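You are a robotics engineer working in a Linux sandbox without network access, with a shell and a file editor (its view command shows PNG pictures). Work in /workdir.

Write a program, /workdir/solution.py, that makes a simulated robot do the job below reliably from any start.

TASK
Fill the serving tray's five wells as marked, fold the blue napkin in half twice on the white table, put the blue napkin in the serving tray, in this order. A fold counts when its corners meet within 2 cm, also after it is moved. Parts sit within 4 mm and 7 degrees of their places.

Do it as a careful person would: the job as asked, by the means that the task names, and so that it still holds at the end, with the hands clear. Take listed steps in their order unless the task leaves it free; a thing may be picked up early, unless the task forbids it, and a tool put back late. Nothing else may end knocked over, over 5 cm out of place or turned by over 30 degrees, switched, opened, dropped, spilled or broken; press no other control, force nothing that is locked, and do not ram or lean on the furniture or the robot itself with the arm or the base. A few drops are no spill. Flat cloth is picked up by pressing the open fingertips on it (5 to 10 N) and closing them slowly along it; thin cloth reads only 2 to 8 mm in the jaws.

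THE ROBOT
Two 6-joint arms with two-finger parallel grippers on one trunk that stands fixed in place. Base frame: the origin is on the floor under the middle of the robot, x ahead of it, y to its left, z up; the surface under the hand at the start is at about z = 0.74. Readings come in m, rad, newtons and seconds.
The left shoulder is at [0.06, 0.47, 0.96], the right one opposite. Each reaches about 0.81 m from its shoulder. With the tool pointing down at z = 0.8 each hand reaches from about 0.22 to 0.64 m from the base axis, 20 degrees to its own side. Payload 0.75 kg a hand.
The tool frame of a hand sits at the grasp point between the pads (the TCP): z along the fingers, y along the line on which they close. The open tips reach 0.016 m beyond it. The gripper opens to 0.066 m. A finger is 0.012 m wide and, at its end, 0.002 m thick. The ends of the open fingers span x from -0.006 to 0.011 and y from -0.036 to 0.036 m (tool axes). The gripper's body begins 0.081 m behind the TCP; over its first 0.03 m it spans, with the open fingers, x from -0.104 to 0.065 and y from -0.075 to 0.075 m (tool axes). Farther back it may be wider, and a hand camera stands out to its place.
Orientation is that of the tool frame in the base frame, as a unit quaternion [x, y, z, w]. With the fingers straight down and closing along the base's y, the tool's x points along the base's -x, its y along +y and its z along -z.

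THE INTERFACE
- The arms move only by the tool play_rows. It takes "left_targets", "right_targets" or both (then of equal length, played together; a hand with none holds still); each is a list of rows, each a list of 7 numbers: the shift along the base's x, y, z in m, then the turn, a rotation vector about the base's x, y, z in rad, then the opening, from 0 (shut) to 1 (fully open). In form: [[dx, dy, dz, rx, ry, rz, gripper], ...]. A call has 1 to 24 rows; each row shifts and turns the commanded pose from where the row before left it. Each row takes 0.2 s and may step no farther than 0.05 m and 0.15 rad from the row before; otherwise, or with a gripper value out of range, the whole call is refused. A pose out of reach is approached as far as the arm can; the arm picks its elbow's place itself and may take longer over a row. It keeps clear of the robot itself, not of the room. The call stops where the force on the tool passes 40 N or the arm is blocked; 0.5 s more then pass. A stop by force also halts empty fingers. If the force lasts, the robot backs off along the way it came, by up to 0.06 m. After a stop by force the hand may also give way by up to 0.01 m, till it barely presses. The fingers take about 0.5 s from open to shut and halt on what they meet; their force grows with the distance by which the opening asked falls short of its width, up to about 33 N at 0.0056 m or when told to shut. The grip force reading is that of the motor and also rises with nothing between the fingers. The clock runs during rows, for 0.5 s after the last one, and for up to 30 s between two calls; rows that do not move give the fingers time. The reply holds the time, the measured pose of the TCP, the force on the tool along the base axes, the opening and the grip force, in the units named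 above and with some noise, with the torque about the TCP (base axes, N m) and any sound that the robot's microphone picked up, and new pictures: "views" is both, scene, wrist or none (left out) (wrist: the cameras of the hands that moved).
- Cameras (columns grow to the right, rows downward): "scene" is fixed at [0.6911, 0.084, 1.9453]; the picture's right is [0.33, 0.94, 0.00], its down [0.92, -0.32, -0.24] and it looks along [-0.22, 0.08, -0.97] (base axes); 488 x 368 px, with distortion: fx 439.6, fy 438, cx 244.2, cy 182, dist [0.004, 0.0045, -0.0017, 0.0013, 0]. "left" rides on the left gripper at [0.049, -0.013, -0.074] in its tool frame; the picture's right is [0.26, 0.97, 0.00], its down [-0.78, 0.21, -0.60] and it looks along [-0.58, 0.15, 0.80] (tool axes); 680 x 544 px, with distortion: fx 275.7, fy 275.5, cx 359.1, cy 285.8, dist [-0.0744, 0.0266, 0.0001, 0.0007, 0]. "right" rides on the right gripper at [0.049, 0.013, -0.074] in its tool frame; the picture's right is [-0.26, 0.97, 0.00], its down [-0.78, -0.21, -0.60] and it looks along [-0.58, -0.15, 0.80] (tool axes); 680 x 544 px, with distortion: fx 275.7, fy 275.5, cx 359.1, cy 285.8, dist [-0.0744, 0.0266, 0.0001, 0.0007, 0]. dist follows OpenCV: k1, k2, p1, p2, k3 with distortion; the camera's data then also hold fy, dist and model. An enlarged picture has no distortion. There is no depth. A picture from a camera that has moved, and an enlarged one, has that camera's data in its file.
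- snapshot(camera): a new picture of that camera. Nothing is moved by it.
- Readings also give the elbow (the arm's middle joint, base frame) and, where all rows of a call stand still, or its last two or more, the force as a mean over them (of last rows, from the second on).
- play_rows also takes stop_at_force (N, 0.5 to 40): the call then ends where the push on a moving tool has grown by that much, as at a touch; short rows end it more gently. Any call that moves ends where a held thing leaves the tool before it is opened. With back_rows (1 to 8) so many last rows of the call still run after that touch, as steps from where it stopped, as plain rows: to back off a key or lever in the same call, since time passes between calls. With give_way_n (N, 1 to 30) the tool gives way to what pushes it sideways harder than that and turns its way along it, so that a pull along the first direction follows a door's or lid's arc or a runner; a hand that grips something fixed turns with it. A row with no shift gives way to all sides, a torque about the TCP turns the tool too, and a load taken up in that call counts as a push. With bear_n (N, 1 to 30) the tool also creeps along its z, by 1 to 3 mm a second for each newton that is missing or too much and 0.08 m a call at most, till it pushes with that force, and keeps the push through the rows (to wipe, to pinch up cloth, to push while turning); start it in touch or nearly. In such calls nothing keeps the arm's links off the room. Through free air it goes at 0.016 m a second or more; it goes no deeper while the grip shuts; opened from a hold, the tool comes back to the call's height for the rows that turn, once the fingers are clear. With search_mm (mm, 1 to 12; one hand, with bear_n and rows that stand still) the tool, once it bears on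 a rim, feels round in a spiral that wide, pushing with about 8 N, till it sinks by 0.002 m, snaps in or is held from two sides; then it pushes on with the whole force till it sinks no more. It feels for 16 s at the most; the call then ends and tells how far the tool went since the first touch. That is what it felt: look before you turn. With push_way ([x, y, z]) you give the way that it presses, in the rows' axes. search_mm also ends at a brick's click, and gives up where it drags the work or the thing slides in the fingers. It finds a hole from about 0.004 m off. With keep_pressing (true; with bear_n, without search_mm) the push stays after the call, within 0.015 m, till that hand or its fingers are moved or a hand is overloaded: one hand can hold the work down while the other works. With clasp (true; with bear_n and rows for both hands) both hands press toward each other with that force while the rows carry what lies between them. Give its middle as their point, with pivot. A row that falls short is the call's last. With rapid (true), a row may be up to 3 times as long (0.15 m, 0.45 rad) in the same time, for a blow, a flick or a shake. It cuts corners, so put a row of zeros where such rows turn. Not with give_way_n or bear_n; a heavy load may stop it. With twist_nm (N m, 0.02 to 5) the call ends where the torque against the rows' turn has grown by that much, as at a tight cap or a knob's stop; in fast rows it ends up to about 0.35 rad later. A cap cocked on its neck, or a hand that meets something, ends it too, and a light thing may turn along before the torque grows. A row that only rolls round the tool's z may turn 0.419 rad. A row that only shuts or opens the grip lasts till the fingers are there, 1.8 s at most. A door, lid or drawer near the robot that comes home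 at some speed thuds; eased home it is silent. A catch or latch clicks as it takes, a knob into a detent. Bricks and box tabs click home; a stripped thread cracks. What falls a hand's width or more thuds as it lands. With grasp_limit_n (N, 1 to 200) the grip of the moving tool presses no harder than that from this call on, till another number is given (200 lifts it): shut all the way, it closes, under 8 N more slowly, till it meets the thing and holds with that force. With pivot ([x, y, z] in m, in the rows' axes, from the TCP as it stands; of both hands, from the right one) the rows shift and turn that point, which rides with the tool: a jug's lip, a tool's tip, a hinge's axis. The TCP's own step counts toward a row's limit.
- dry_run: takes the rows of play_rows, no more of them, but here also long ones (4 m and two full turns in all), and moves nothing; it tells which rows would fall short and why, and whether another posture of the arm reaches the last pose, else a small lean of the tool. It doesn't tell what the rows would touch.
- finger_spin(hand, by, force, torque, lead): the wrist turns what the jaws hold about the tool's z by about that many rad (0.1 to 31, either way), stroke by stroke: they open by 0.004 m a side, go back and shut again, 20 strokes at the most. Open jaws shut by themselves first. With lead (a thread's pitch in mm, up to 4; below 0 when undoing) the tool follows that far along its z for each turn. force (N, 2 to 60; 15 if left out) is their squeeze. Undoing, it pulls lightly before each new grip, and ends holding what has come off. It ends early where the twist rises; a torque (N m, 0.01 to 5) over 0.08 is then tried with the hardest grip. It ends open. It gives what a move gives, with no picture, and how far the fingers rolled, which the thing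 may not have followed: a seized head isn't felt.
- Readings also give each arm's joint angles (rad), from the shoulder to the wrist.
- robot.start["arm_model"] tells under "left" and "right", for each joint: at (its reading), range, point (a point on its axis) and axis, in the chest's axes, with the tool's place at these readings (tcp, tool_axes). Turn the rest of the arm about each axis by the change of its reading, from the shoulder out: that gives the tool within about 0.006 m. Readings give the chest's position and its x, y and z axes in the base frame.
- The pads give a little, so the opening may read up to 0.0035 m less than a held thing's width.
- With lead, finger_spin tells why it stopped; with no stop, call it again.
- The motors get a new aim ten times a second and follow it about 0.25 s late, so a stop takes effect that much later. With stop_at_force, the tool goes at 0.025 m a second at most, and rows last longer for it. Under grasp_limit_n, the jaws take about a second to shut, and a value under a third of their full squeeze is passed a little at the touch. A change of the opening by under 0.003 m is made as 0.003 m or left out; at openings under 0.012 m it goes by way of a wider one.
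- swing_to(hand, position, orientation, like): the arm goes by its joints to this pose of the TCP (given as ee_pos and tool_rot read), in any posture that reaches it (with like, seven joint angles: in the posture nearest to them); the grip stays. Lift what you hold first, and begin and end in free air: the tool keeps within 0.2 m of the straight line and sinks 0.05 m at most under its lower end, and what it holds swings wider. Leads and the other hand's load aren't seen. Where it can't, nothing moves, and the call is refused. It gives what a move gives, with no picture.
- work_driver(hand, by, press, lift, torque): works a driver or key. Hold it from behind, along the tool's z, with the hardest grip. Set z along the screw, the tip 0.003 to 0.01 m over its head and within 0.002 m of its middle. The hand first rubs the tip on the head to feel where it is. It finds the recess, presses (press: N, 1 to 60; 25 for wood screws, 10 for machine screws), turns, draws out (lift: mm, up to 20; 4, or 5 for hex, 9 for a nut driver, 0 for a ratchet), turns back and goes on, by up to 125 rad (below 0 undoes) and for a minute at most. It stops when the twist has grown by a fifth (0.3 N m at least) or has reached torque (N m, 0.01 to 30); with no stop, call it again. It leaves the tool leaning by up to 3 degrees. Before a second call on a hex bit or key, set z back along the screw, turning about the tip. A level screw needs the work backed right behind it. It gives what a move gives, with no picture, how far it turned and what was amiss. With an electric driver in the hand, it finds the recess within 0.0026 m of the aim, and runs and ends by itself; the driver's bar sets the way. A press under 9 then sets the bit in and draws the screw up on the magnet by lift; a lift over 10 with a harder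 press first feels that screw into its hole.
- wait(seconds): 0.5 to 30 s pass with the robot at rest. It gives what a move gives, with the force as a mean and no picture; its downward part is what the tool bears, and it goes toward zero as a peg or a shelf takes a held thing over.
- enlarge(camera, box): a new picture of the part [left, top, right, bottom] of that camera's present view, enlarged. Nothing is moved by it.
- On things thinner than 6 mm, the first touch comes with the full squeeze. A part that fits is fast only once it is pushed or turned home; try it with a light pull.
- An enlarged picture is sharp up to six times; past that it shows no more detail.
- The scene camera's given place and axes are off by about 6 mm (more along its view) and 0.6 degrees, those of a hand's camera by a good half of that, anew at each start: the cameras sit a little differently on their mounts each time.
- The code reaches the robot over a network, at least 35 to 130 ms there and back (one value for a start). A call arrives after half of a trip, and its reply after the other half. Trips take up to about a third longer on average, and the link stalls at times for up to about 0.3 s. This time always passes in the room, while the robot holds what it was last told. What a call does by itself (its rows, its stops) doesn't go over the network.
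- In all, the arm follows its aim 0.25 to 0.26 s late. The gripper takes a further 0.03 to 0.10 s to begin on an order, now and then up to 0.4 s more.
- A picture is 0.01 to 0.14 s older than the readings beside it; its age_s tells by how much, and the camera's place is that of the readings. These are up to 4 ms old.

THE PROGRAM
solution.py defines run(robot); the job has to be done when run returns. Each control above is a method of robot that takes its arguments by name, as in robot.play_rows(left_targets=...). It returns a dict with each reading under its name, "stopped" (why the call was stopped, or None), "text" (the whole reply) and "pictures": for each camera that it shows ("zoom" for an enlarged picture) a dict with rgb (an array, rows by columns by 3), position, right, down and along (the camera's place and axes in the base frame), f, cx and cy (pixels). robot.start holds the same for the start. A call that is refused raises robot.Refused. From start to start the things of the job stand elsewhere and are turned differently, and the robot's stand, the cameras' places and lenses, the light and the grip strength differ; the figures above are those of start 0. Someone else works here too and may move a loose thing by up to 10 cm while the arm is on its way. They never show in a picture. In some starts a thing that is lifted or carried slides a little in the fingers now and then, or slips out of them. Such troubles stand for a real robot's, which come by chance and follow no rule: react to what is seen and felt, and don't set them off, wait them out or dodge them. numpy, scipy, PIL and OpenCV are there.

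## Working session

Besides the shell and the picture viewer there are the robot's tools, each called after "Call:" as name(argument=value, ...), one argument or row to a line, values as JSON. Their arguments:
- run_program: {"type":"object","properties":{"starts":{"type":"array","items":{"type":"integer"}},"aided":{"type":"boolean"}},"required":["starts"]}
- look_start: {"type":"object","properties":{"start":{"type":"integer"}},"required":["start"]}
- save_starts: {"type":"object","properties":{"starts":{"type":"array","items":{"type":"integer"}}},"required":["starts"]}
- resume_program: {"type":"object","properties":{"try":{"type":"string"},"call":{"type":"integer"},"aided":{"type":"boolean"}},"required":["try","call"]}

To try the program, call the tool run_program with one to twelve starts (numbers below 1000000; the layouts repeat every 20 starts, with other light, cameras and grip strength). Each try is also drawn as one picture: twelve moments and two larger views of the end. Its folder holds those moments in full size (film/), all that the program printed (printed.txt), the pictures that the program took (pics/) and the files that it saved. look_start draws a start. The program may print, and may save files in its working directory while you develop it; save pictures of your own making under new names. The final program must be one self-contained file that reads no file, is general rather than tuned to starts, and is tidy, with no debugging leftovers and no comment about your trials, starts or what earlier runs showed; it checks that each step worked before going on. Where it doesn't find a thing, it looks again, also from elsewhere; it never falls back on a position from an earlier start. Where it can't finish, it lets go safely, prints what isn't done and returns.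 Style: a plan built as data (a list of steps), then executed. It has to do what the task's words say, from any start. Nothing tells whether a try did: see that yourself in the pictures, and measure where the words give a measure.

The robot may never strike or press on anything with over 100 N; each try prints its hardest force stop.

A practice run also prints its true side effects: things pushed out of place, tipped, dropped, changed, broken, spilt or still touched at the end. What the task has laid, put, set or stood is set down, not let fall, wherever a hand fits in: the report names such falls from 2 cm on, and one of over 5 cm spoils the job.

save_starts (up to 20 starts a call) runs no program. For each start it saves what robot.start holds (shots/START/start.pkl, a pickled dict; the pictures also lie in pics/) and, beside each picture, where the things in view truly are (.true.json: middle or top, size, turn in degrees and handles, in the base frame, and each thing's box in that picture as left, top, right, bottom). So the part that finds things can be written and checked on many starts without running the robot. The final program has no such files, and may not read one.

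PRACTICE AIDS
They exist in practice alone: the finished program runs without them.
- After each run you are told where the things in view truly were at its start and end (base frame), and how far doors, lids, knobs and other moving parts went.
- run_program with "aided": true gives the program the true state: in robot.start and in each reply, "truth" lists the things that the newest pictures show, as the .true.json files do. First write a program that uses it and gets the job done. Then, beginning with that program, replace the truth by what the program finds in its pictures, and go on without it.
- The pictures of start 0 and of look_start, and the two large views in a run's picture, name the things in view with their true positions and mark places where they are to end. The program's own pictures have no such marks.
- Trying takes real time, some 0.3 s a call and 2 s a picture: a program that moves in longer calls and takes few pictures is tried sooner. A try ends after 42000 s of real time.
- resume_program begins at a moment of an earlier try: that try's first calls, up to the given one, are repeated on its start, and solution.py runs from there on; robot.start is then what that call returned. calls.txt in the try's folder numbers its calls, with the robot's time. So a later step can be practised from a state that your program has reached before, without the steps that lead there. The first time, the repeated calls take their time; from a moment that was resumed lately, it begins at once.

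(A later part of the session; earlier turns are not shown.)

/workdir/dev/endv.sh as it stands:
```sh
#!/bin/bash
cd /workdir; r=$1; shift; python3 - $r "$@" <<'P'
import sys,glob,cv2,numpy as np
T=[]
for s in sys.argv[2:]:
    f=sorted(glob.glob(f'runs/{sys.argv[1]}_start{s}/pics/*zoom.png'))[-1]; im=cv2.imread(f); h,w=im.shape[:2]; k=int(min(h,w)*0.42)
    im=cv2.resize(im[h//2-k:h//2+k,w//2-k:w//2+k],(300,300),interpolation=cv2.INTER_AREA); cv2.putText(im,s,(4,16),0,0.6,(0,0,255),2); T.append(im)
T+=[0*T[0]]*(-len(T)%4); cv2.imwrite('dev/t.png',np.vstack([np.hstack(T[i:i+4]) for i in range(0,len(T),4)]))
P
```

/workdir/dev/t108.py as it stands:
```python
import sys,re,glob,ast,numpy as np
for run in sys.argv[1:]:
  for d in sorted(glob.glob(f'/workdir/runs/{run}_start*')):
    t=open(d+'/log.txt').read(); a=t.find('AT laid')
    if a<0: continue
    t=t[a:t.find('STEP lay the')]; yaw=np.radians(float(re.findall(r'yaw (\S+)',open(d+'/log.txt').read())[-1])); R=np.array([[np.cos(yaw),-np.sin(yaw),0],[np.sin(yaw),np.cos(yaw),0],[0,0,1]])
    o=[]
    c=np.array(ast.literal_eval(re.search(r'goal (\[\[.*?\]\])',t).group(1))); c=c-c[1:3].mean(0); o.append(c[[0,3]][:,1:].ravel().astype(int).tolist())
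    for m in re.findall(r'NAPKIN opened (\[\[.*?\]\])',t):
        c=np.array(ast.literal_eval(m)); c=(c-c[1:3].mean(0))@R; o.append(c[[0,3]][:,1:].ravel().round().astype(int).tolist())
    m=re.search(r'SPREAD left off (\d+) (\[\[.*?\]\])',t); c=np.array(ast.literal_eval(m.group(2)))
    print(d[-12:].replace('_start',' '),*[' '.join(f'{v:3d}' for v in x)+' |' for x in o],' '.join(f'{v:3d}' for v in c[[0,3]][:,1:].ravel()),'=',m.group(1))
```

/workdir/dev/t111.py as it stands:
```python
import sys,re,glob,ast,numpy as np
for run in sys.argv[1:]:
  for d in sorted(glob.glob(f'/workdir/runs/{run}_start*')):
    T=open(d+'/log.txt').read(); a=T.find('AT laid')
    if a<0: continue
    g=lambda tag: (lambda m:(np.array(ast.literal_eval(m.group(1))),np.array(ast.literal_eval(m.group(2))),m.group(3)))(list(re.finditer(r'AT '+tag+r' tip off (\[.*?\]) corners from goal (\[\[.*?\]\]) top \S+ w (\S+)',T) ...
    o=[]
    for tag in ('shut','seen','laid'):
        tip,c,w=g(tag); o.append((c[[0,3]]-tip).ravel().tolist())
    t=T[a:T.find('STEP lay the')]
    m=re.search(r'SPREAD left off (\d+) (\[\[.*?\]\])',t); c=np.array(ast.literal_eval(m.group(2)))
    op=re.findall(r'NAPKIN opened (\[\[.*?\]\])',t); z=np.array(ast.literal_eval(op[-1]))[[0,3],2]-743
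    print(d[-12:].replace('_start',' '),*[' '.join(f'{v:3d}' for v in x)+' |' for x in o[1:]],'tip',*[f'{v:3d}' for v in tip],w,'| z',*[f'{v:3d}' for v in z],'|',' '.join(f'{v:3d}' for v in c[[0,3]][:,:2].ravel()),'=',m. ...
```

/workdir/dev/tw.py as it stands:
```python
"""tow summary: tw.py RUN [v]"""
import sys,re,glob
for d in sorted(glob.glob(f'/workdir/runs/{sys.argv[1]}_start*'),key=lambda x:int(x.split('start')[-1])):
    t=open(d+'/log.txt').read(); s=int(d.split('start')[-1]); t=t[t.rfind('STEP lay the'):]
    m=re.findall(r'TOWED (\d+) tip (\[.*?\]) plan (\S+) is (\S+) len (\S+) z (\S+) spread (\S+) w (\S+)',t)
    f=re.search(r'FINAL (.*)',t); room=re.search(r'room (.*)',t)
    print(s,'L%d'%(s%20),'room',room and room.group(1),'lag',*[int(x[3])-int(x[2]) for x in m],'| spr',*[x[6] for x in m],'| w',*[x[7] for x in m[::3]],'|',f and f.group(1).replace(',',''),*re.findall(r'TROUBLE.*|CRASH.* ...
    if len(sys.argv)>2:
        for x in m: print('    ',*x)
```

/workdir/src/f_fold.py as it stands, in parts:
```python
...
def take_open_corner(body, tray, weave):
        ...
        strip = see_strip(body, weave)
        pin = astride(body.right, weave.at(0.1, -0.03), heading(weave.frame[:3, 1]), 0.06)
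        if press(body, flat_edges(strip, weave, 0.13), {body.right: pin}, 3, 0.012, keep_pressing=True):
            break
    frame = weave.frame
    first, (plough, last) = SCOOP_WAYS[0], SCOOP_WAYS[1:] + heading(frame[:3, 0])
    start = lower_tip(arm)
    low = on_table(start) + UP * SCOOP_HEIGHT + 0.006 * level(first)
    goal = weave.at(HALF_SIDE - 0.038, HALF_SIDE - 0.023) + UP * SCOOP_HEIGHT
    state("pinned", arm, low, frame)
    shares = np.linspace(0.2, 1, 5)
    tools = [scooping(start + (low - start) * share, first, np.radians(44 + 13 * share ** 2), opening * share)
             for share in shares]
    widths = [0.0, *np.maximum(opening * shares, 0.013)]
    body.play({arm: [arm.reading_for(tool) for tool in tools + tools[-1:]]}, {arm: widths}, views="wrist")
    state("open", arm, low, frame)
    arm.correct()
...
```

Call:
run_program(
  starts=[360,365,371,375,377,379,361,363,374,427,370,378],
  aided=true,
)

```text
start 360: the program ran to its end; ended at 309 s after 158 calls; force stops 0; side effects: none; picture: runs/093_start360/film.png
truly, at the start (base frame, m): serving tray middle [0.568, 0.34, 0.756], turned 86.0 degrees; juice glass middle [0.585, 0.424, 0.786], turned 86.0 degrees; green dip pot middle [0.676, 0.372, 0.769], turned 86.0 degrees; yellow butter pot middle [0.668, 0.272, 0.767], turned 86.0 degrees; white salt shaker middle [0.571, 0.245, 0.773], turned 86.0 degrees; black pepper shaker middle [0.578, 0.329, 0.773], turned 86.0 degrees; blue napkin middle [0.445, -0.02, 0.74], its own corners [[0.261, 0.169, 0.741], [0.259, -0.194, 0.741], [0.62, -0.203, 0.741], [0.622, 0.161, 0.741]], 100% lying open; white table top [0.52, 0.13, 0.74], turned -90.0 degrees; serving tray top [0.61, 0.337, 0.746], turned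 86.0 degrees; red screw cap middle [0.28, -0.428, 0.757], turned 0.0 degrees
truly, at the end (base frame, m): serving tray middle [0.568, 0.34, 0.756], turned 86.0 degrees; juice glass middle [0.433, 0.238, 0.798], turned 62.0 degrees; green dip pot middle [0.438, 0.306, 0.781], turned 51.0 degrees; yellow butter pot middle [0.443, 0.369, 0.779], turned 103.0 degrees; white salt shaker middle [0.445, 0.422, 0.785], turned 110.0 degrees; black pepper shaker middle [0.449, 0.471, 0.785], turned 97.0 degrees; blue napkin middle [0.618, 0.338, 0.751], its own corners [[0.686, 0.241, 0.749], [0.688, 0.236, 0.747], [0.683, 0.234, 0.748], [0.677, 0.237, 0.749]], 25% lying open; white table top [0.52, 0.13, 0.74], turned -90.0 degrees; serving tray top [0.61, 0.337, 0.746], turned 86.0 degrees; yellow screw cap middle [0.28, -0.493, 0.757], turned 0.0 degrees; blue screw cap middle [0.28, -0.558, 0.757], turned 0.0 degrees; red screw cap middle [0.28, -0.428, 0.757], turned 0.0 degrees; white dripper middle [0.355, -0.501, 0.76], turned 0.0 degrees; white dripper middle [0.355, -0.549, 0.76], turned 0.0 degrees; green screw cap middle [0.28, -0.623, 0.757], turned 0.0 degrees; white dripper middle [0.355, -0.453, 0.76], turned 0.0 degrees

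start 365: the program ran to its end; ended at 280 s after 151 calls; force stops 0; side effects: none; picture: runs/093_start365/film.png
truly, at the start (base frame, m): serving tray middle [0.476, 0.392, 0.756], turned 81.0 degrees; juice glass middle [0.499, 0.475, 0.786], turned 81.0 degrees; green dip pot middle [0.586, 0.416, 0.769], turned 81.0 degrees; yellow butter pot middle [0.57, 0.317, 0.767], turned 81.0 degrees; white salt shaker middle [0.471, 0.297, 0.773], turned 81.0 degrees; black pepper shaker middle [0.484, 0.381, 0.773], turned 81.0 degrees; blue napkin middle [0.479, -0.053, 0.74], its own corners [[0.296, 0.136, 0.741], [0.293, -0.227, 0.741], [0.653, -0.236, 0.741], [0.656, 0.127, 0.741]], 100% lying open; white table top [0.57, 0.13, 0.74], turned -90.0 degrees; serving tray top [0.517, 0.386, 0.746], turned 81.0 degrees
truly, at the end (base frame, m): serving tray middle [0.476, 0.392, 0.756], turned 81.0 degrees; juice glass middle [0.331, 0.302, 0.798], turned 45.0 degrees; green dip pot middle [0.342, 0.37, 0.781], turned 69.0 degrees; yellow butter pot middle [0.352, 0.432, 0.779], turned 93.0 degrees; white salt shaker middle [0.361, 0.484, 0.785], turned 106.0 degrees; black pepper shaker middle [0.367, 0.531, 0.785], turned 105.0 degrees; blue napkin middle [0.523, 0.384, 0.749], its own corners [[0.598, 0.289, 0.749], [0.604, 0.287, 0.747], [0.598, 0.287, 0.748], [0.588, 0.289, 0.749]], 26% lying open; white table top [0.57, 0.13, 0.74], turned -90.0 degrees; serving tray top [0.517, 0.386, 0.746], turned 81.0 degrees; yellow screw cap middle [0.33, -0.493, 0.757], turned 0.0 degrees; red screw cap middle [0.33, -0.428, 0.757], turned 0.0 degrees; blue screw cap middle [0.33, -0.558, 0.757], turned 0.0 degrees; green screw cap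 middle [0.33, -0.623, 0.757], turned 0.0 degrees; white dripper middle [0.405, -0.501, 0.76], turned 0.0 degrees; white dripper middle [0.405, -0.453, 0.76], turned 0.0 degrees; white dripper middle [0.405, -0.549, 0.76], turned 0.0 degrees

start 371: the program ran to its end; ended at 357 s after 191 calls; force stops 0; side effects: none; picture: runs/093_start371/film.png
truly, at the start (base frame, m): serving tray middle [0.527, 0.384, 0.756], turned 85.0 degrees; juice glass middle [0.544, 0.468, 0.786], turned 85.0 degrees; green dip pot middle [0.635, 0.415, 0.769], turned 85.0 degrees; yellow butter pot middle [0.627, 0.316, 0.767], turned 85.0 degrees; white salt shaker middle [0.529, 0.289, 0.773], turned 85.0 degrees; black pepper shaker middle [0.536, 0.373, 0.773], turned 85.0 degrees; blue napkin middle [0.467, -0.003, 0.74], its own corners [[0.259, 0.158, 0.741], [0.308, -0.202, 0.741], [0.665, -0.159, 0.741], [0.616, 0.201, 0.741]], 100% lying open; white table top [0.52, 0.18, 0.74], turned -90.0 degrees; serving tray top [0.569, 0.381, 0.746], turned 85.0 degrees; red screw cap middle [0.28, -0.378, 0.757], turned 0.0 degrees
truly, at the end (base frame, m): serving tray middle [0.528, 0.387, 0.756], turned 84.0 degrees; juice glass middle [0.39, 0.287, 0.798], turned 12.0 degrees; green dip pot middle [0.396, 0.357, 0.781], turned 59.0 degrees; yellow butter pot middle [0.402, 0.419, 0.779], turned 98.0 degrees; white salt shaker middle [0.407, 0.472, 0.785], turned 108.0 degrees; black pepper shaker middle [0.414, 0.52, 0.785], turned 110.0 degrees; blue napkin middle [0.575, 0.389, 0.749], its own corners [[0.651, 0.295, 0.749], [0.655, 0.29, 0.747], [0.648, 0.29, 0.748], [0.642, 0.296, 0.749]], 26% lying open; white table top [0.52,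 0.18, 0.74], turned -90.0 degrees; serving tray top [0.569, 0.383, 0.746], turned 84.0 degrees; blue screw cap middle [0.28, -0.508, 0.757], turned 0.0 degrees; yellow screw cap middle [0.28, -0.443, 0.757], turned 0.0 degrees; green screw cap middle [0.28, -0.573, 0.757], turned 0.0 degrees; white dripper middle [0.355, -0.499, 0.76], turned 0.0 degrees; red screw cap middle [0.28, -0.378, 0.757], turned 0.0 degrees; white dripper middle [0.355, -0.451, 0.76], turned 0.0 degrees; white dripper middle [0.355, -0.547, 0.76], turned 0.0 degrees
Trying again: the juice glass or the tray has moved.

start 375: the program ran to its end; ended at 317 s after 173 calls; force stops 0; side effects: none; picture: runs/093_start375/film.png
truly, at the start (base frame, m): serving tray middle [0.538, 0.354, 0.756], turned 87.0 degrees; juice glass middle [0.553, 0.438, 0.786], turned 87.0 degrees; green dip pot middle [0.645, 0.388, 0.769], turned 87.0 degrees; yellow butter pot middle [0.639, 0.288, 0.767], turned 87.0 degrees; white salt shaker middle [0.543, 0.258, 0.773], turned 87.0 degrees; black pepper shaker middle [0.547, 0.343, 0.773], turned 87.0 degrees; blue napkin middle [0.495, -0.02, 0.74], its own corners [[0.311, 0.169, 0.741], [0.309, -0.194, 0.741], [0.67, -0.203, 0.741], [0.672, 0.161, 0.741]], 100% lying open; white table top [0.57, 0.13, 0.74], turned -90.0 degrees; serving tray top [0.579, 0.351, 0.746], turned 87.0 degrees
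truly, at the end (base frame, m): serving tray middle [0.538, 0.353, 0.756], turned 87.0 degrees; juice glass middle [0.403, 0.249, 0.798], turned 18.0 degrees; green dip pot middle [0.407, 0.317, 0.781], turned 64.0 degrees; yellow butter pot middle [0.411, 0.38, 0.779], turned 107.0 degrees; white salt shaker middle [0.412, 0.433, 0.785], turned 100.0 degrees; black pepper shaker middle [0.417, 0.48, 0.785], turned 114.0 degrees; blue napkin middle [0.582, 0.352, 0.75], its own corners [[0.644, 0.25, 0.749], [0.651, 0.248, 0.747], [0.646, 0.245, 0.748], [0.638, 0.251, 0.749]], 25% lying open; white table top [0.57, 0.13, 0.74], turned -90.0 degrees; serving tray top [0.579, 0.351, 0.746], turned 87.0 degrees; yellow screw cap middle [0.33, -0.493, 0.757], turned 0.0 degrees; red screw cap middle [0.33, -0.428, 0.757], turned 0.0 degrees; blue screw cap middle [0.33, -0.558, 0.757], turned 0.0 degrees; green screw cap middle [0.33, -0.623, 0.757], turned 0.0 degrees; white dripper middle [0.405, -0.501, 0.76], turned 0.0 degrees; white dripper middle [0.405, -0.453, 0.76], turned 0.0 degrees; white dripper middle [0.405, -0.549, 0.76], turned 0.0 degrees
Trying again: the juice glass or the tray has moved.

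start 377: the program ran to its end; ended at 377 s after 194 calls; force stops 0; side effects: none; picture: runs/093_start377/film.png
truly, at the start (base frame, m): serving tray middle [0.561, 0.351, 0.756], turned 78.0 degrees; juice glass middle [0.588, 0.432, 0.786], turned 78.0 degrees; green dip pot middle [0.672, 0.369, 0.769], turned 78.0 degrees; yellow butter pot middle [0.652, 0.271, 0.767], turned 78.0 degrees; white salt shaker middle [0.552, 0.256, 0.773], turned 78.0 degrees; black pepper shaker middle [0.569, 0.339, 0.773], turned 78.0 degrees; blue napkin middle [0.495, -0.02, 0.74], its own corners [[0.311, 0.169, 0.741], [0.309, -0.194, 0.741], [0.67, -0.203, 0.741], [0.672, 0.161, 0.741]], 100% lying open; white table top [0.57, 0.13, 0.74], turned -90.0 degrees; serving tray top [0.602, 0.343, 0.746], turned 78.0 degrees
truly, at the end (base frame, m): serving tray middle [0.561, 0.351, 0.756], turned 78.0 degrees; juice glass middle [0.413, 0.268, 0.798], turned 53.0 degrees; green dip pot middle [0.426, 0.336, 0.781], turned 100.0 degrees; yellow butter pot middle [0.44, 0.396, 0.779], turned 105.0 degrees; white salt shaker middle [0.452, 0.448, 0.785], turned 101.0 degrees; black pepper shaker middle [0.46, 0.495, 0.785], turned 104.0 degrees; blue napkin middle [0.616, 0.349, 0.749], its own corners [[0.694, 0.253, 0.748], [0.693, 0.252, 0.747], [0.691, 0.249, 0.747], [0.683, 0.253, 0.748]], 27% lying open; white table top [0.57, 0.13, 0.74], turned -90.0 degrees; serving tray top [0.602, 0.343, 0.746], turned 78.0 degrees; yellow screw cap middle [0.33, -0.493, 0.757], turned 0.0 degrees; blue screw cap middle [0.33, -0.558, 0.757], turned 0.0 degrees; red screw cap middle [0.33, -0.428, 0.757], turned 0.0 degrees; green screw cap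 middle [0.33, -0.623, 0.757], turned 0.0 degrees; white dripper middle [0.405, -0.501, 0.76], turned 0.0 degrees; white dripper middle [0.405, -0.549, 0.76], turned 0.0 degrees; dripper stand middle [0.405, -0.525, 0.748], turned -90.0 degrees
Trying again: the dip pot or the tray has moved.
Trying again: the pepper shaker or the tray has moved.

start 379: the program ran to its end; ended at 302 s after 162 calls; force stops 0; side effects: none; picture: runs/093_start379/film.png
truly, at the start (base frame, m): serving tray middle [0.567, 0.369, 0.756], turned 71.0 degrees; juice glass middle [0.604, 0.446, 0.786], turned 71.0 degrees; green dip pot middle [0.679, 0.372, 0.769], turned 71.0 degrees; yellow butter pot middle [0.646, 0.278, 0.767], turned 71.0 degrees; white salt shaker middle [0.545, 0.276, 0.773], turned 71.0 degrees; black pepper shaker middle [0.573, 0.356, 0.773], turned 71.0 degrees; blue napkin middle [0.527, -0.059, 0.74], its own corners [[0.355, 0.141, 0.741], [0.331, -0.221, 0.741], [0.69, -0.252, 0.741], [0.714, 0.11, 0.741]], 100% lying open; white table top [0.57, 0.13, 0.74], turned -90.0 degrees; serving tray top [0.606, 0.356, 0.746], turned 71.0 degrees
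truly, at the end (base frame, m): serving tray middle [0.567, 0.369, 0.756], turned 71.0 degrees; juice glass middle [0.409, 0.305, 0.798], turned 47.0 degrees; green dip pot middle [0.432, 0.37, 0.781], turned 27.0 degrees; yellow butter pot middle [0.452, 0.43, 0.779], turned 99.0 degrees; white salt shaker middle [0.471, 0.481, 0.785], turned 96.0 degrees; black pepper shaker middle [0.487, 0.525, 0.785], turned 97.0 degrees; blue napkin middle [0.616, 0.358, 0.749], its own corners [[0.674, 0.252, 0.749], [0.676, 0.247, 0.747], [0.673, 0.246, 0.747], [0.667, 0.254, 0.749]], 27% lying open; white table top [0.57, 0.13, 0.74], turned -90.0 degrees; serving tray top [0.606, 0.356, 0.746], turned 71.0 degrees; yellow screw cap middle [0.33, -0.493, 0.757], turned 0.0 degrees; blue screw cap middle [0.33, -0.558, 0.757], turned 0.0 degrees; red screw cap middle [0.33, -0.428, 0.757], turned 0.0 degrees; green screw cap middle [0.33, -0.623, 0.757], turned 0.0 degrees; white dripper middle [0.405, -0.549, 0.76], turned 0.0 degrees; white dripper middle [0.405, -0.453, 0.76], turned 0.0 degrees; dripper stand middle [0.405, -0.525, 0.748], turned -90.0 degrees

start 361: the program ran to its end; ended at 327 s after 177 calls; force stops 0; side effects: none; picture: runs/093_start361/film.png
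truly, at the start (base frame, m): serving tray middle [0.503, 0.396, 0.756], turned -98.0 degrees; juice glass middle [0.481, 0.313, 0.786], turned -98.0 degrees; green dip pot middle [0.393, 0.371, 0.769], turned -98.0 degrees; yellow butter pot middle [0.407, 0.47, 0.767], turned -98.0 degrees; white salt shaker middle [0.506, 0.492, 0.773], turned -98.0 degrees; black pepper shaker middle [0.494, 0.407, 0.773], turned -98.0 degrees; blue napkin middle [0.485, -0.081, 0.74], its own corners [[0.329, 0.131, 0.741], [0.28, -0.227, 0.741], [0.633, -0.286, 0.741], [0.685, 0.074, 0.741]], 100% lying open; white table top [0.52, 0.13, 0.74], turned -90.0 degrees; serving tray top [0.462, 0.402, 0.746], turned -98.0 degrees
truly, at the end (base frame, m): serving tray middle [0.503, 0.396, 0.756], turned -98.0 degrees; juice glass middle [0.646, 0.49, 0.798], turned -88.0 degrees; green dip pot middle [0.636, 0.421, 0.781], turned 36.0 degrees; yellow butter pot middle [0.627, 0.358, 0.779], turned -110.0 degrees; white salt shaker middle [0.618, 0.307, 0.785], turned -108.0 degrees; black pepper shaker middle [0.613, 0.259, 0.785], turned -120.0 degrees; blue napkin middle [0.477, 0.387, 0.749], its own corners [[0.39, 0.296, 0.749], [0.393, 0.298, 0.747], [0.393, 0.3, 0.748], [0.391, 0.306, 0.748]], 26% lying open; white table top [0.52, 0.13, 0.74], turned -90.0 degrees; serving tray top [0.462, 0.402, 0.746], turned -98.0 degrees; yellow screw cap middle [0.28, -0.493, 0.757], turned 0.0 degrees; blue screw cap middle [0.28, -0.558, 0.757], turned 0.0 degrees; red screw cap middle [0.28, -0.428, 0.757], turned 0.0 degrees; white dripper middle [0.355, -0.501, 0.76], turned 0.0 degrees; white dripper middle [0.355, -0.549, 0.76], turned 0.0 degrees; white dripper middle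 [0.355, -0.453, 0.76], turned 0.0 degrees; green screw cap middle [0.28, -0.623, 0.757], turned 0.0 degrees

start 363: the program ran to its end; ended at 378 s after 212 calls; force stops 0; side effects: none; picture: runs/093_start363/film.png
truly, at the start (base frame, m): serving tray middle [0.558, 0.372, 0.756], turned -77.0 degrees; juice glass middle [0.567, 0.287, 0.786], turned -77.0 degrees; green dip pot middle [0.464, 0.31, 0.769], turned -77.0 degrees; yellow butter pot middle [0.442, 0.408, 0.767], turned -77.0 degrees; white salt shaker middle [0.527, 0.463, 0.773], turned -77.0 degrees; black pepper shaker middle [0.546, 0.38, 0.773], turned -77.0 degrees; blue napkin middle [0.495, -0.02, 0.74], its own corners [[0.311, 0.169, 0.741], [0.309, -0.194, 0.741], [0.67, -0.203, 0.741], [0.672, 0.161, 0.741]], 100% lying open; white table top [0.57, 0.13, 0.74], turned -90.0 degrees; serving tray top [0.517, 0.363, 0.746], turned -77.0 degrees; red screw cap middle [0.33, -0.428, 0.757], turned 0.0 degrees
truly, at the end (base frame, m): serving tray middle [0.558, 0.373, 0.756], turned -77.0 degrees; juice glass middle [0.658, 0.511, 0.798], turned -55.0 degrees; green dip pot middle [0.673, 0.444, 0.781], turned -66.0 degrees; yellow butter pot middle [0.687, 0.381, 0.779], turned 67.0 degrees; white salt shaker middle [0.697, 0.329, 0.785], turned -108.0 degrees; black pepper shaker middle [0.708, 0.283, 0.785], turned -78.0 degrees; blue napkin middle [0.516, 0.363, 0.749], its own corners [[0.45, 0.26, 0.749], [0.445, 0.258, 0.747], [0.445, 0.261, 0.748], [0.448, 0.271, 0.749]], 27% lying open; white table top [0.57, 0.13, 0.74], turned -90.0 degrees; serving tray top [0.517, 0.364, 0.746], turned -77.0 degrees; yellow screw cap middle [0.33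, -0.493, 0.757], turned 0.0 degrees; red screw cap middle [0.33, -0.428, 0.757], turned 0.0 degrees; blue screw cap middle [0.33, -0.558, 0.757], turned 0.0 degrees; green screw cap middle [0.33, -0.623, 0.757], turned 0.0 degrees; white dripper middle [0.405, -0.501, 0.76], turned 0.0 degrees; white dripper middle [0.405, -0.453, 0.76], turned 0.0 degrees; white dripper middle [0.405, -0.549, 0.76], turned 0.0 degrees
Trying again: the juice glass is caught on the rim.

start 374: the program ran to its end; ended at 307 s after 164 calls; force stops 0; side effects: none; picture: runs/093_start374/film.png
truly, at the start (base frame, m): serving tray middle [0.528, 0.38, 0.756], turned -174.0 degrees; juice glass middle [0.442, 0.38, 0.786], turned -174.0 degrees; green dip pot middle [0.476, 0.48, 0.769], turned -174.0 degrees; yellow butter pot middle [0.576, 0.491, 0.767], turned -174.0 degrees; white salt shaker middle [0.621, 0.4, 0.773], turned -174.0 degrees; black pepper shaker middle [0.537, 0.391, 0.773], turned -174.0 degrees; blue napkin middle [0.434, -0.046, 0.74], its own corners [[0.232, 0.123, 0.741], [0.268, -0.239, 0.741], [0.627, -0.209, 0.741], [0.59, 0.152, 0.741]], 100% lying open; white table top [0.52, 0.13, 0.74], turned -90.0 degrees; serving tray top [0.523, 0.421, 0.746], turned -174.0 degrees
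truly, at the end (base frame, m): serving tray middle [0.527, 0.38, 0.756], turned -174.0 degrees; juice glass middle [0.654, 0.265, 0.798], turned -176.0 degrees; green dip pot middle [0.584, 0.257, 0.781], turned 139.0 degrees; yellow butter pot middle [0.521, 0.251, 0.779], turned 163.0 degrees; white salt shaker middle [0.468, 0.245, 0.785], turned 162.0 degrees; black pepper shaker middle [0.421, 0.238, 0.785], turned 155.0 degrees; blue napkin middle [0.526, 0.423, 0.75], its own corners [[0.446, 0.329, 0.749], [0.444, 0.323, 0.747], [0.442, 0.337, 0.748], [0.446, 0.341, 0.749]], 25% lying open; white table top [0.52, 0.13, 0.74], turned -90.0 degrees; serving tray top [0.523, 0.421, 0.746], turned -174.0 degrees; yellow screw cap middle [0.28, -0.493, 0.757], turned 0.0 degrees; red screw cap middle [0.28, -0.428, 0.757], turned 0.0 degrees; blue screw cap middle [0.28, -0.558, 0.757], turned 0.0 degrees; white dripper middle [0.355, -0.501, 0.76], turned 0.0 degrees; white dripper middle [0.355, -0.453, 0.76], turned 0.0 degrees; white dripper middle [0.355, -0.549, 0.76], turned 0.0 degrees; green screw cap middle [0.28, -0.623, 0.757], turned 0.0 degrees

start 427: the program ran to its end; ended at 292 s after 156 calls; force stops 0; side effects: none; picture: runs/093_start427/film.png
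truly, at the start (base frame, m): serving tray middle [0.461, 0.385, 0.756], turned 177.0 degrees; juice glass middle [0.377, 0.399, 0.786], turned 177.0 degrees; green dip pot middle [0.427, 0.492, 0.769], turned 177.0 degrees; yellow butter pot middle [0.526, 0.487, 0.767], turned 177.0 degrees; white salt shaker middle [0.557, 0.39, 0.773], turned 177.0 degrees; black pepper shaker middle [0.472, 0.394, 0.773], turned 177.0 degrees; blue napkin middle [0.481, -0.078, 0.74], its own corners [[0.306, 0.119, 0.741], [0.288, -0.244, 0.741], [0.647, -0.268, 0.741], [0.665, 0.094, 0.741]], 100% lying open; white table top [0.57, 0.13, 0.74], turned -90.0 degrees; serving tray top [0.463, 0.426, 0.746], turned 177.0 degrees
truly, at the end (base frame, m): serving tray middle [0.461, 0.385, 0.756], turned 177.0 degrees; juice glass middle [0.565, 0.252, 0.798], turned 159.0 degrees; green dip pot middle [0.496, 0.255, 0.781], turned 142.0 degrees; yellow butter pot middle [0.434, 0.257, 0.779], turned 154.0 degrees; white salt shaker middle [0.381, 0.26, 0.785], turned 153.0 degrees; black pepper shaker middle [0.333, 0.263, 0.785], turned 151.0 degrees; blue napkin middle [0.463, 0.424, 0.749], its own corners [[0.374, 0.342, 0.749], [0.367, 0.343, 0.747], [0.364, 0.348, 0.747], [0.371, 0.353, 0.749]], 27% lying open; white table top [0.57, 0.13, 0.74], turned -90.0 degrees; serving tray top [0.463, 0.426, 0.746], turned 177.0 degrees; yellow screw cap middle [0.33, -0.493, 0.757], turned 0.0 degrees; blue screw cap middle [0.33, -0.558, 0.757], turned 0.0 degrees; red screw cap middle [0.33, -0.428, 0.757], turned 0.0 degrees; green screw cap middle [0.33, -0.623, 0.757], turned 0.0 degrees; white dripper middle [0.405, -0.549, 0.76], turned 0.0 degrees; white dripper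 middle [0.405, -0.453, 0.76], turned 0.0 degrees; dripper stand middle [0.405, -0.525, 0.748], turned -90.0 degrees

start 370: the program ran to its end; ended at 351 s after 194 calls; force stops 0; side effects: none; picture: runs/093_start370/film.png
truly, at the start (base frame, m): serving tray middle [0.608, 0.373, 0.756], turned -12.0 degrees; juice glass middle [0.69, 0.347, 0.786], turned -12.0 degrees; green dip pot middle [0.627, 0.263, 0.769], turned -12.0 degrees; yellow butter pot middle [0.529, 0.283, 0.767], turned -12.0 degrees; white salt shaker middle [0.513, 0.383, 0.773], turned -12.0 degrees; black pepper shaker middle [0.597, 0.366, 0.773], turned -12.0 degrees; blue napkin middle [0.506, -0.069, 0.74], its own corners [[0.336, 0.132, 0.741], [0.309, -0.229, 0.741], [0.667, -0.263, 0.741], [0.695, 0.099, 0.741]], 100% lying open; white table top [0.57, 0.13, 0.74], turned -90.0 degrees; serving tray top [0.6, 0.333, 0.746], turned -12.0 degrees
truly, at the end (base frame, m): serving tray middle [0.608, 0.373, 0.756], turned -11.0 degrees; juice glass middle [0.523, 0.521, 0.798], turned 1.0 degrees; green dip pot middle [0.592, 0.507, 0.781], turned 27.0 degrees; yellow butter pot middle [0.654, 0.494, 0.779], turned 88.0 degrees; white salt shaker middle [0.705, 0.485, 0.785], turned 16.0 degrees; black pepper shaker middle [0.753, 0.475, 0.785], turned -61.0 degrees; blue napkin middle [0.607, 0.326, 0.749], its own corners [[0.497, 0.254, 0.747], [0.513, 0.254, 0.747], [0.513, 0.26, 0.748], [0.497, 0.268, 0.747]], 26% lying open; white table top [0.57, 0.13, 0.74], turned -90.0 degrees; serving tray top [0.6, 0.333, 0.746], turned -11.0 degrees; yellow screw cap middle [0.33, -0.493, 0.757], turned 0.0 degrees; blue screw cap middle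 [0.33, -0.558, 0.757], turned 0.0 degrees; red screw cap middle [0.33, -0.428, 0.757], turned 0.0 degrees; green screw cap middle [0.33, -0.623, 0.757], turned 0.0 degrees; white dripper middle [0.405, -0.501, 0.76], turned 0.0 degrees; white dripper middle [0.405, -0.549, 0.76], turned 0.0 degrees; white dripper middle [0.405, -0.453, 0.76], turned 0.0 degrees
Trying again: the salt shaker is caught on the rim.

start 378: the program ran to its end; ended at 283 s after 149 calls; force stops 0; side effects: none; picture: runs/093_start378/film.png
truly, at the start (base frame, m): serving tray middle [0.462, 0.382, 0.756], turned -13.0 degrees; juice glass middle [0.543, 0.354, 0.786], turned -13.0 degrees; green dip pot middle [0.478, 0.271, 0.769], turned -13.0 degrees; yellow butter pot middle [0.381, 0.293, 0.767], turned -13.0 degrees; white salt shaker middle [0.367, 0.393, 0.773], turned -13.0 degrees; black pepper shaker middle [0.45, 0.374, 0.773], turned -13.0 degrees; blue napkin middle [0.491, -0.081, 0.74], its own corners [[0.293, 0.093, 0.741], [0.32, -0.269, 0.741], [0.679, -0.249, 0.741], [0.652, 0.113, 0.741]], 100% lying open; white table top [0.57, 0.13, 0.74], turned -90.0 degrees; serving tray top [0.453, 0.342, 0.746], turned -13.0 degrees
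truly, at the end (base frame, m): serving tray middle [0.462, 0.382, 0.756], turned -13.0 degrees; juice glass middle [0.38, 0.533, 0.798], turned 12.0 degrees; green dip pot middle [0.448, 0.517, 0.781], turned 48.0 degrees; yellow butter pot middle [0.509, 0.503, 0.779], turned 24.0 degrees; white salt shaker middle [0.56, 0.49, 0.785], turned 0.0 degrees; black pepper shaker middle [0.607, 0.481, 0.785], turned 1.0 degrees; blue napkin middle [0.457, 0.335, 0.749], its own corners [[0.359, 0.259, 0.748], [0.352, 0.265, 0.747], [0.356, 0.269, 0.748], [0.36, 0.27, 0.749]], 26% lying open; white table top [0.57, 0.13, 0.74], turned -90.0 degrees; serving tray top [0.453, 0.342, 0.746], turned -13.0 degrees; yellow screw cap middle [0.33, -0.493, 0.757], turned 0.0 degrees; blue screw cap middle [0.33, -0.558, 0.757], turned 0.0 degrees; red screw cap middle [0.33, -0.428, 0.757], turned 0.0 degrees; green screw cap middle [0.33, -0.623, 0.757], turned 0.0 degrees; white dripper middle [0.405, -0.501, 0.76], turned 0.0 degrees; white dripper middle [0.405, -0.549, 0.76], turned 0.0 degrees; white dripper middle [0.405, -0.453, 0.76], turned 0.0 degrees
```

```bash
cd /workdir; python3 dev/tw.py 093; python3 dev/t108.py 093; grep -h "SPREAD END" runs/093_*/log.txt | cut -c1-140
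```

```text
360 L0 room 42 70 lag 0 1 0 14 5 4 1 | spr 9 8 8 9 17 12 11 | w 6.8 2.5 2.5 | seated 5 margins [45 12] [55 23] sides [181 183] off [8 -4] turn -8
361 L1 room 39 70 lag 2 10 14 8 11 10 9 | spr 8 8 9 9 10 10 10 | w 2.5 2.5 2.5 | seated 5 margins [53 33] [28 2] sides [176 182] off [20 3] turn 9
363 L3 room 40 70 lag 1 -2 -2 -7 -5 -3 -3 | spr 10 11 10 11 17 12 14 | w 4.1 3.3 3.3 | seated 5 margins [49 21] [48 28] sides [182 185] off [-2 -3] turn 0
365 L5 room 44 70 lag 1 1 1 4 7 6 7 | spr 9 9 9 9 12 18 17 | w 3.4 2.3 2.3 | seated 5 margins [43 14] [47 31] sides [181 188] off [4 -7] turn 2
370 L10 room 41 70 lag 2 0 2 4 1 1 1 | spr 21 21 21 22 21 22 21 | w 3.9 3.4 3.6 | seated 5 margins [56 18] [45 29] sides [182 183] off [8 0] turn 0
371 L11 room 40 70 lag 1 -1 1 11 5 6 5 | spr 9 8 8 9 18 15 15 | w 4.0 3.2 3.6 | seated 5 margins [53 18] [46 28] sides [183 183] off [6 -1] turn 0
374 L14 room 43 170 lag 1 7 18 4 -2 -4 -3 | spr 9 10 13 12 20 14 18 | w 4.3 2.4 2.6 | seated 5 margins [50 23] [50 24] sides [180 184] off [0 0] turn 0
375 L15 room 45 70 lag 0 -3 -2 9 3 1 -2 | spr 10 8 8 8 23 16 15 | w 4.5 2.6 2.6 | seated 5 margins [40 11] [52 17] sides [186 184] off [1 -1] turn -9
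377 L17 room 44 70 lag 1 1 6 16 12 12 10 | spr 10 10 9 10 14 10 11 | w 3.6 3.2 3.2 | seated 5 margins [48 6] [35 32] sides [181 188] off [14 -5] turn 5
378 L18 room 40 70 lag 1 7 1 -2 2 1 2 | spr 11 10 10 11 11 14 11 | w 3.1 2.9 3.4 | seated 5 margins [50 14] [43 26] sides [181 184] off [7 -2] turn 3
379 L19 room 43 70 lag 1 0 5 9 8 9 6 | spr 9 11 10 10 10 11 12 | w 5.5 3.1 3.2 | seated 5 margins [46 14] [42 31] sides [183 187] off [8 -5] turn 3
427 L7 room 41 170 lag 0 4 -3 1 -4 -6 -2 | spr 9 8 9 11 15 15 13 | w 4.1 3.9 3.9 | seated 5 margins [52 25] [46 19] sides [186 181] off [0 -4] turn -2
093 360  65  26  57  31 |  63  26  55  31 |   3   1   1   1 |   3   2   1   2 = 10
093 361  63  26  51  30 |  62  26  52  30 |  -5   0  -5   0 |  -6   2  -5   2 = 12
093 363  65  27  58  30 |  65  28  59  30 |   3   1   3   1 |   3   2   3   2 = 11
093 365  60  27  52  31 |  60  26  51  31 |   0   0  -2   1 |   0   1  -2   2 = 10
093 370  71  15  54  31 |  70  14  54  30 |  70   8  58  24 | -15   2 -19   1 = 21
093 371  68  24  56  32 |  67  24  55  32 |   1   2   1   1 |   2   3   1   2 = 10
093 374  63  26  55  31 |  63  26  55  31 |   3   1   3   1 |   3   2   3   2 = 10
093 375  74  16  57  32 |  73  16  56  32 |   2   5   1   2 |   2   6   1   3 = 11
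093 377  66  26  56  33 |  66  26  55  33 |  -1   1  -2   1 |  -1   2  -2   2 = 10
093 378  62  28  56  30 |  62  28  56  30 |   4   0   1   1 |   4   1   2   2 = 14
093 379  71  26  59  32 |  71  28  58  32 |   1   3   2   2 |   1   4   2   3 = 7
093 427  65  26  57  30 |  65  26  57  30 |   4   2   4   2 |   4   3   4   3 = 9
SPREAD END 11 [[1, 6, 9], [3, 1, 7], [-3, -1, 8], [-9, 2, 9]] at [696, 240] top 0.776 0.25
SPREAD END 10 [[-3, -3, 9], [0, -1, 7], [0, 1, 8], [-2, 7, 8]] at [389, 305] top 0.767 0.26
SPREAD END 14 [[5, 1, 9], [0, -2, 7], [0, 2, 8], [3, 12, 9]] at [453, 254] top 0.769 0.27
SPREAD END 16 [[-3, 2, 9], [3, 0, 7], [-3, 0, 8], [-13, 2, 9]] at [625, 268] top 0.769 0.26
SPREAD END 22 [[-16, -3, 7], [0, -3, 7], [0, 3, 8], [-16, 11, 7]] at [499, 263] top 0.771 0.26
SPREAD END 15 [[-1, 5, 9], [4, 0, 7], [-4, 0, 8], [-10, 6, 9]] at [660, 289] top 0.77 0.26
SPREAD END 18 [[3, -1, 9], [1, -7, 7], [-1, 7, 8], [3, 11, 9]] at [440, 327] top 0.776 0.25
SPREAD END 14 [[-5, 4, 9], [3, 2, 7], [-3, -2, 8], [-11, 5, 9]] at [655, 237] top 0.778 0.25
SPREAD END 11 [[2, 3, 8], [1, 2, 7], [-1, -2, 7], [-9, 3, 8]] at [697, 255] top 0.773 0.27
SPREAD END 11 [[5, -8, 8], [-2, -2, 7], [2, 2, 8], [6, 3, 9]] at [367, 271] top 0.767 0.26
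SPREAD END 12 [[0, 6, 9], [2, 0, 7], [-2, 0, 7], [-7, 8, 9]] at [684, 258] top 0.776 0.27
SPREAD END 12 [[9, -4, 9], [2, -3, 7], [-2, 3, 7], [6, 8, 9]] at [355, 364] top 0.774 0.27
```

```bash
cd /workdir && cp -r src dev/src_093 && dev/endv.sh 093 360 365 371 375 377 379 361 363 374 427 370 378; python3 dev/t111.py 093
```

```text
093 360  43  25  12  32  21  13 |  44  24  14  33  16  19 | tip -38  43  13 2.2 | z  -1  -1 |   8   3  -2   1 = 10
093 361  39  28  12  31  22  11 |  38  28  14  30  16  18 | tip -36  42  14 1.9 | z  -1  -1 |   8  -6   0  -5 = 12
093 363  45  27  12  31  22  14 |  45  24  15  32  17  18 | tip -40  42  13 1.9 | z  -1  -1 |   8   3  -3   3 = 11
093 365  44  29  11  35  23  14 |  45  24  15  33  16  19 | tip -39  42  13 1.9 | z  -2  -1 |   5   0  -4  -2 = 10
093 370  45  31  13  36  23  11 |  44  31   2  36  14  18 | tip -41  40  14 1.7 | z   7  22 |  11 -15  -3 -19 = 21
093 371  42  30  12  33  23  14 |  41  28  11  32  16  19 | tip -38  43  14 1.8 | z   0  -1 |   8   2  -1   1 = 10
093 374  46  26  11  34  20  13 |  46  22  13  34  14  18 | tip -38  42  14 1.9 | z  -1  -1 |   9   3  -1   3 = 10
093 375  41  27  13  31  21  15 |  34  32   5  31  15  21 | tip -37  43  12 1.9 | z   3   0 |   8   2  -2   1 = 11
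093 377  42  31  10  33  23  15 |  41  29  14  31  19  21 | tip -38  41  13 1.8 | z  -1  -1 |   6  -1  -4  -2 = 10
093 378  44  28  12  35  20  14 |  47  21  16  35  15  18 | tip -37  43  13 2.0 | z  -2  -1 |  11   4   0   2 = 14
093 379  39  30  14  32  24  14 |  36  31  14  30  19  20 | tip -37  42  14 2.0 | z   1   0 |   3   1  -4   2 = 7
093 427  41  27  12  32  22  13 |  43  25  14  33  17  18 | tip -37  42  14 1.8 | z   0   0 |   7   4  -2   4 = 9
```

View /workdir/dev/t.png

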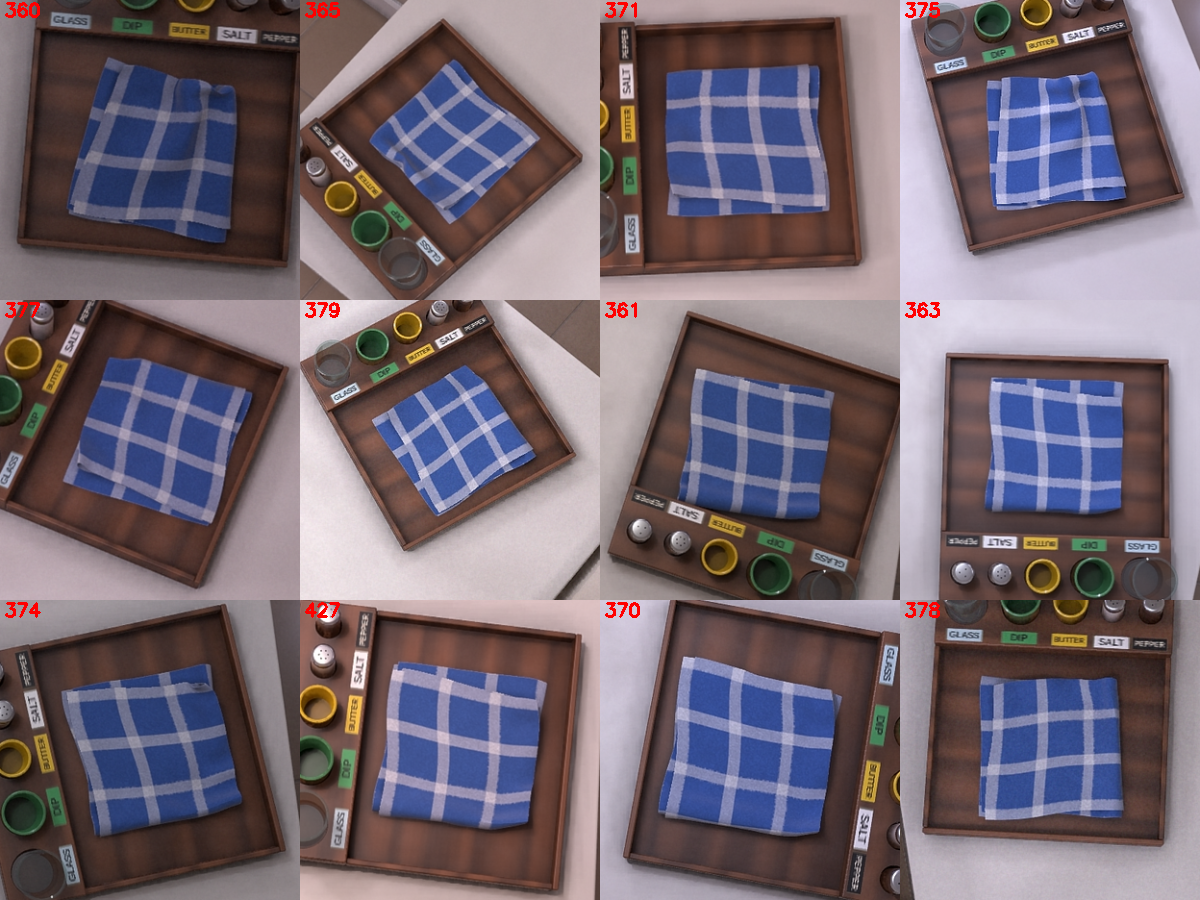

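```bash
cd /workdir && grep -l "'gx'" runs/*/log.txt | cut -c6-8 | sort | uniq -c | tr '\n' ' '; echo; for r in $(grep -l "'gx'" runs/*/log.txt | cut -c6-8 | sort -u); do grep -h VARIANT runs/${r}_*/log.txt | grep -o "'gx': [0-9.]*" | sort | uniq -c | tr '\n' ' '; echo " $r"; done
```

```text
     12 071      12 076      12 077 
     12 'gx': 0.038  071
     12 'gx': 0.038  076
     12 'gx': 0.038  077
```

```bash
cd /workdir && sed -i 's/goal = weave.at(HALF_SIDE - 0.038, HALF_SIDE - 0.023)/goal = weave.at(HALF_SIDE - 0.029, HALF_SIDE - 0.023)/' src/f_fold.py && grep -n "0.029, HALF" src/f_fold.py && dev/build.sh dev/e22.py
```

```text
319:    goal = weave.at(HALF_SIDE - 0.029, HALF_SIDE - 0.023) + UP * SCOOP_HEIGHT
built
```

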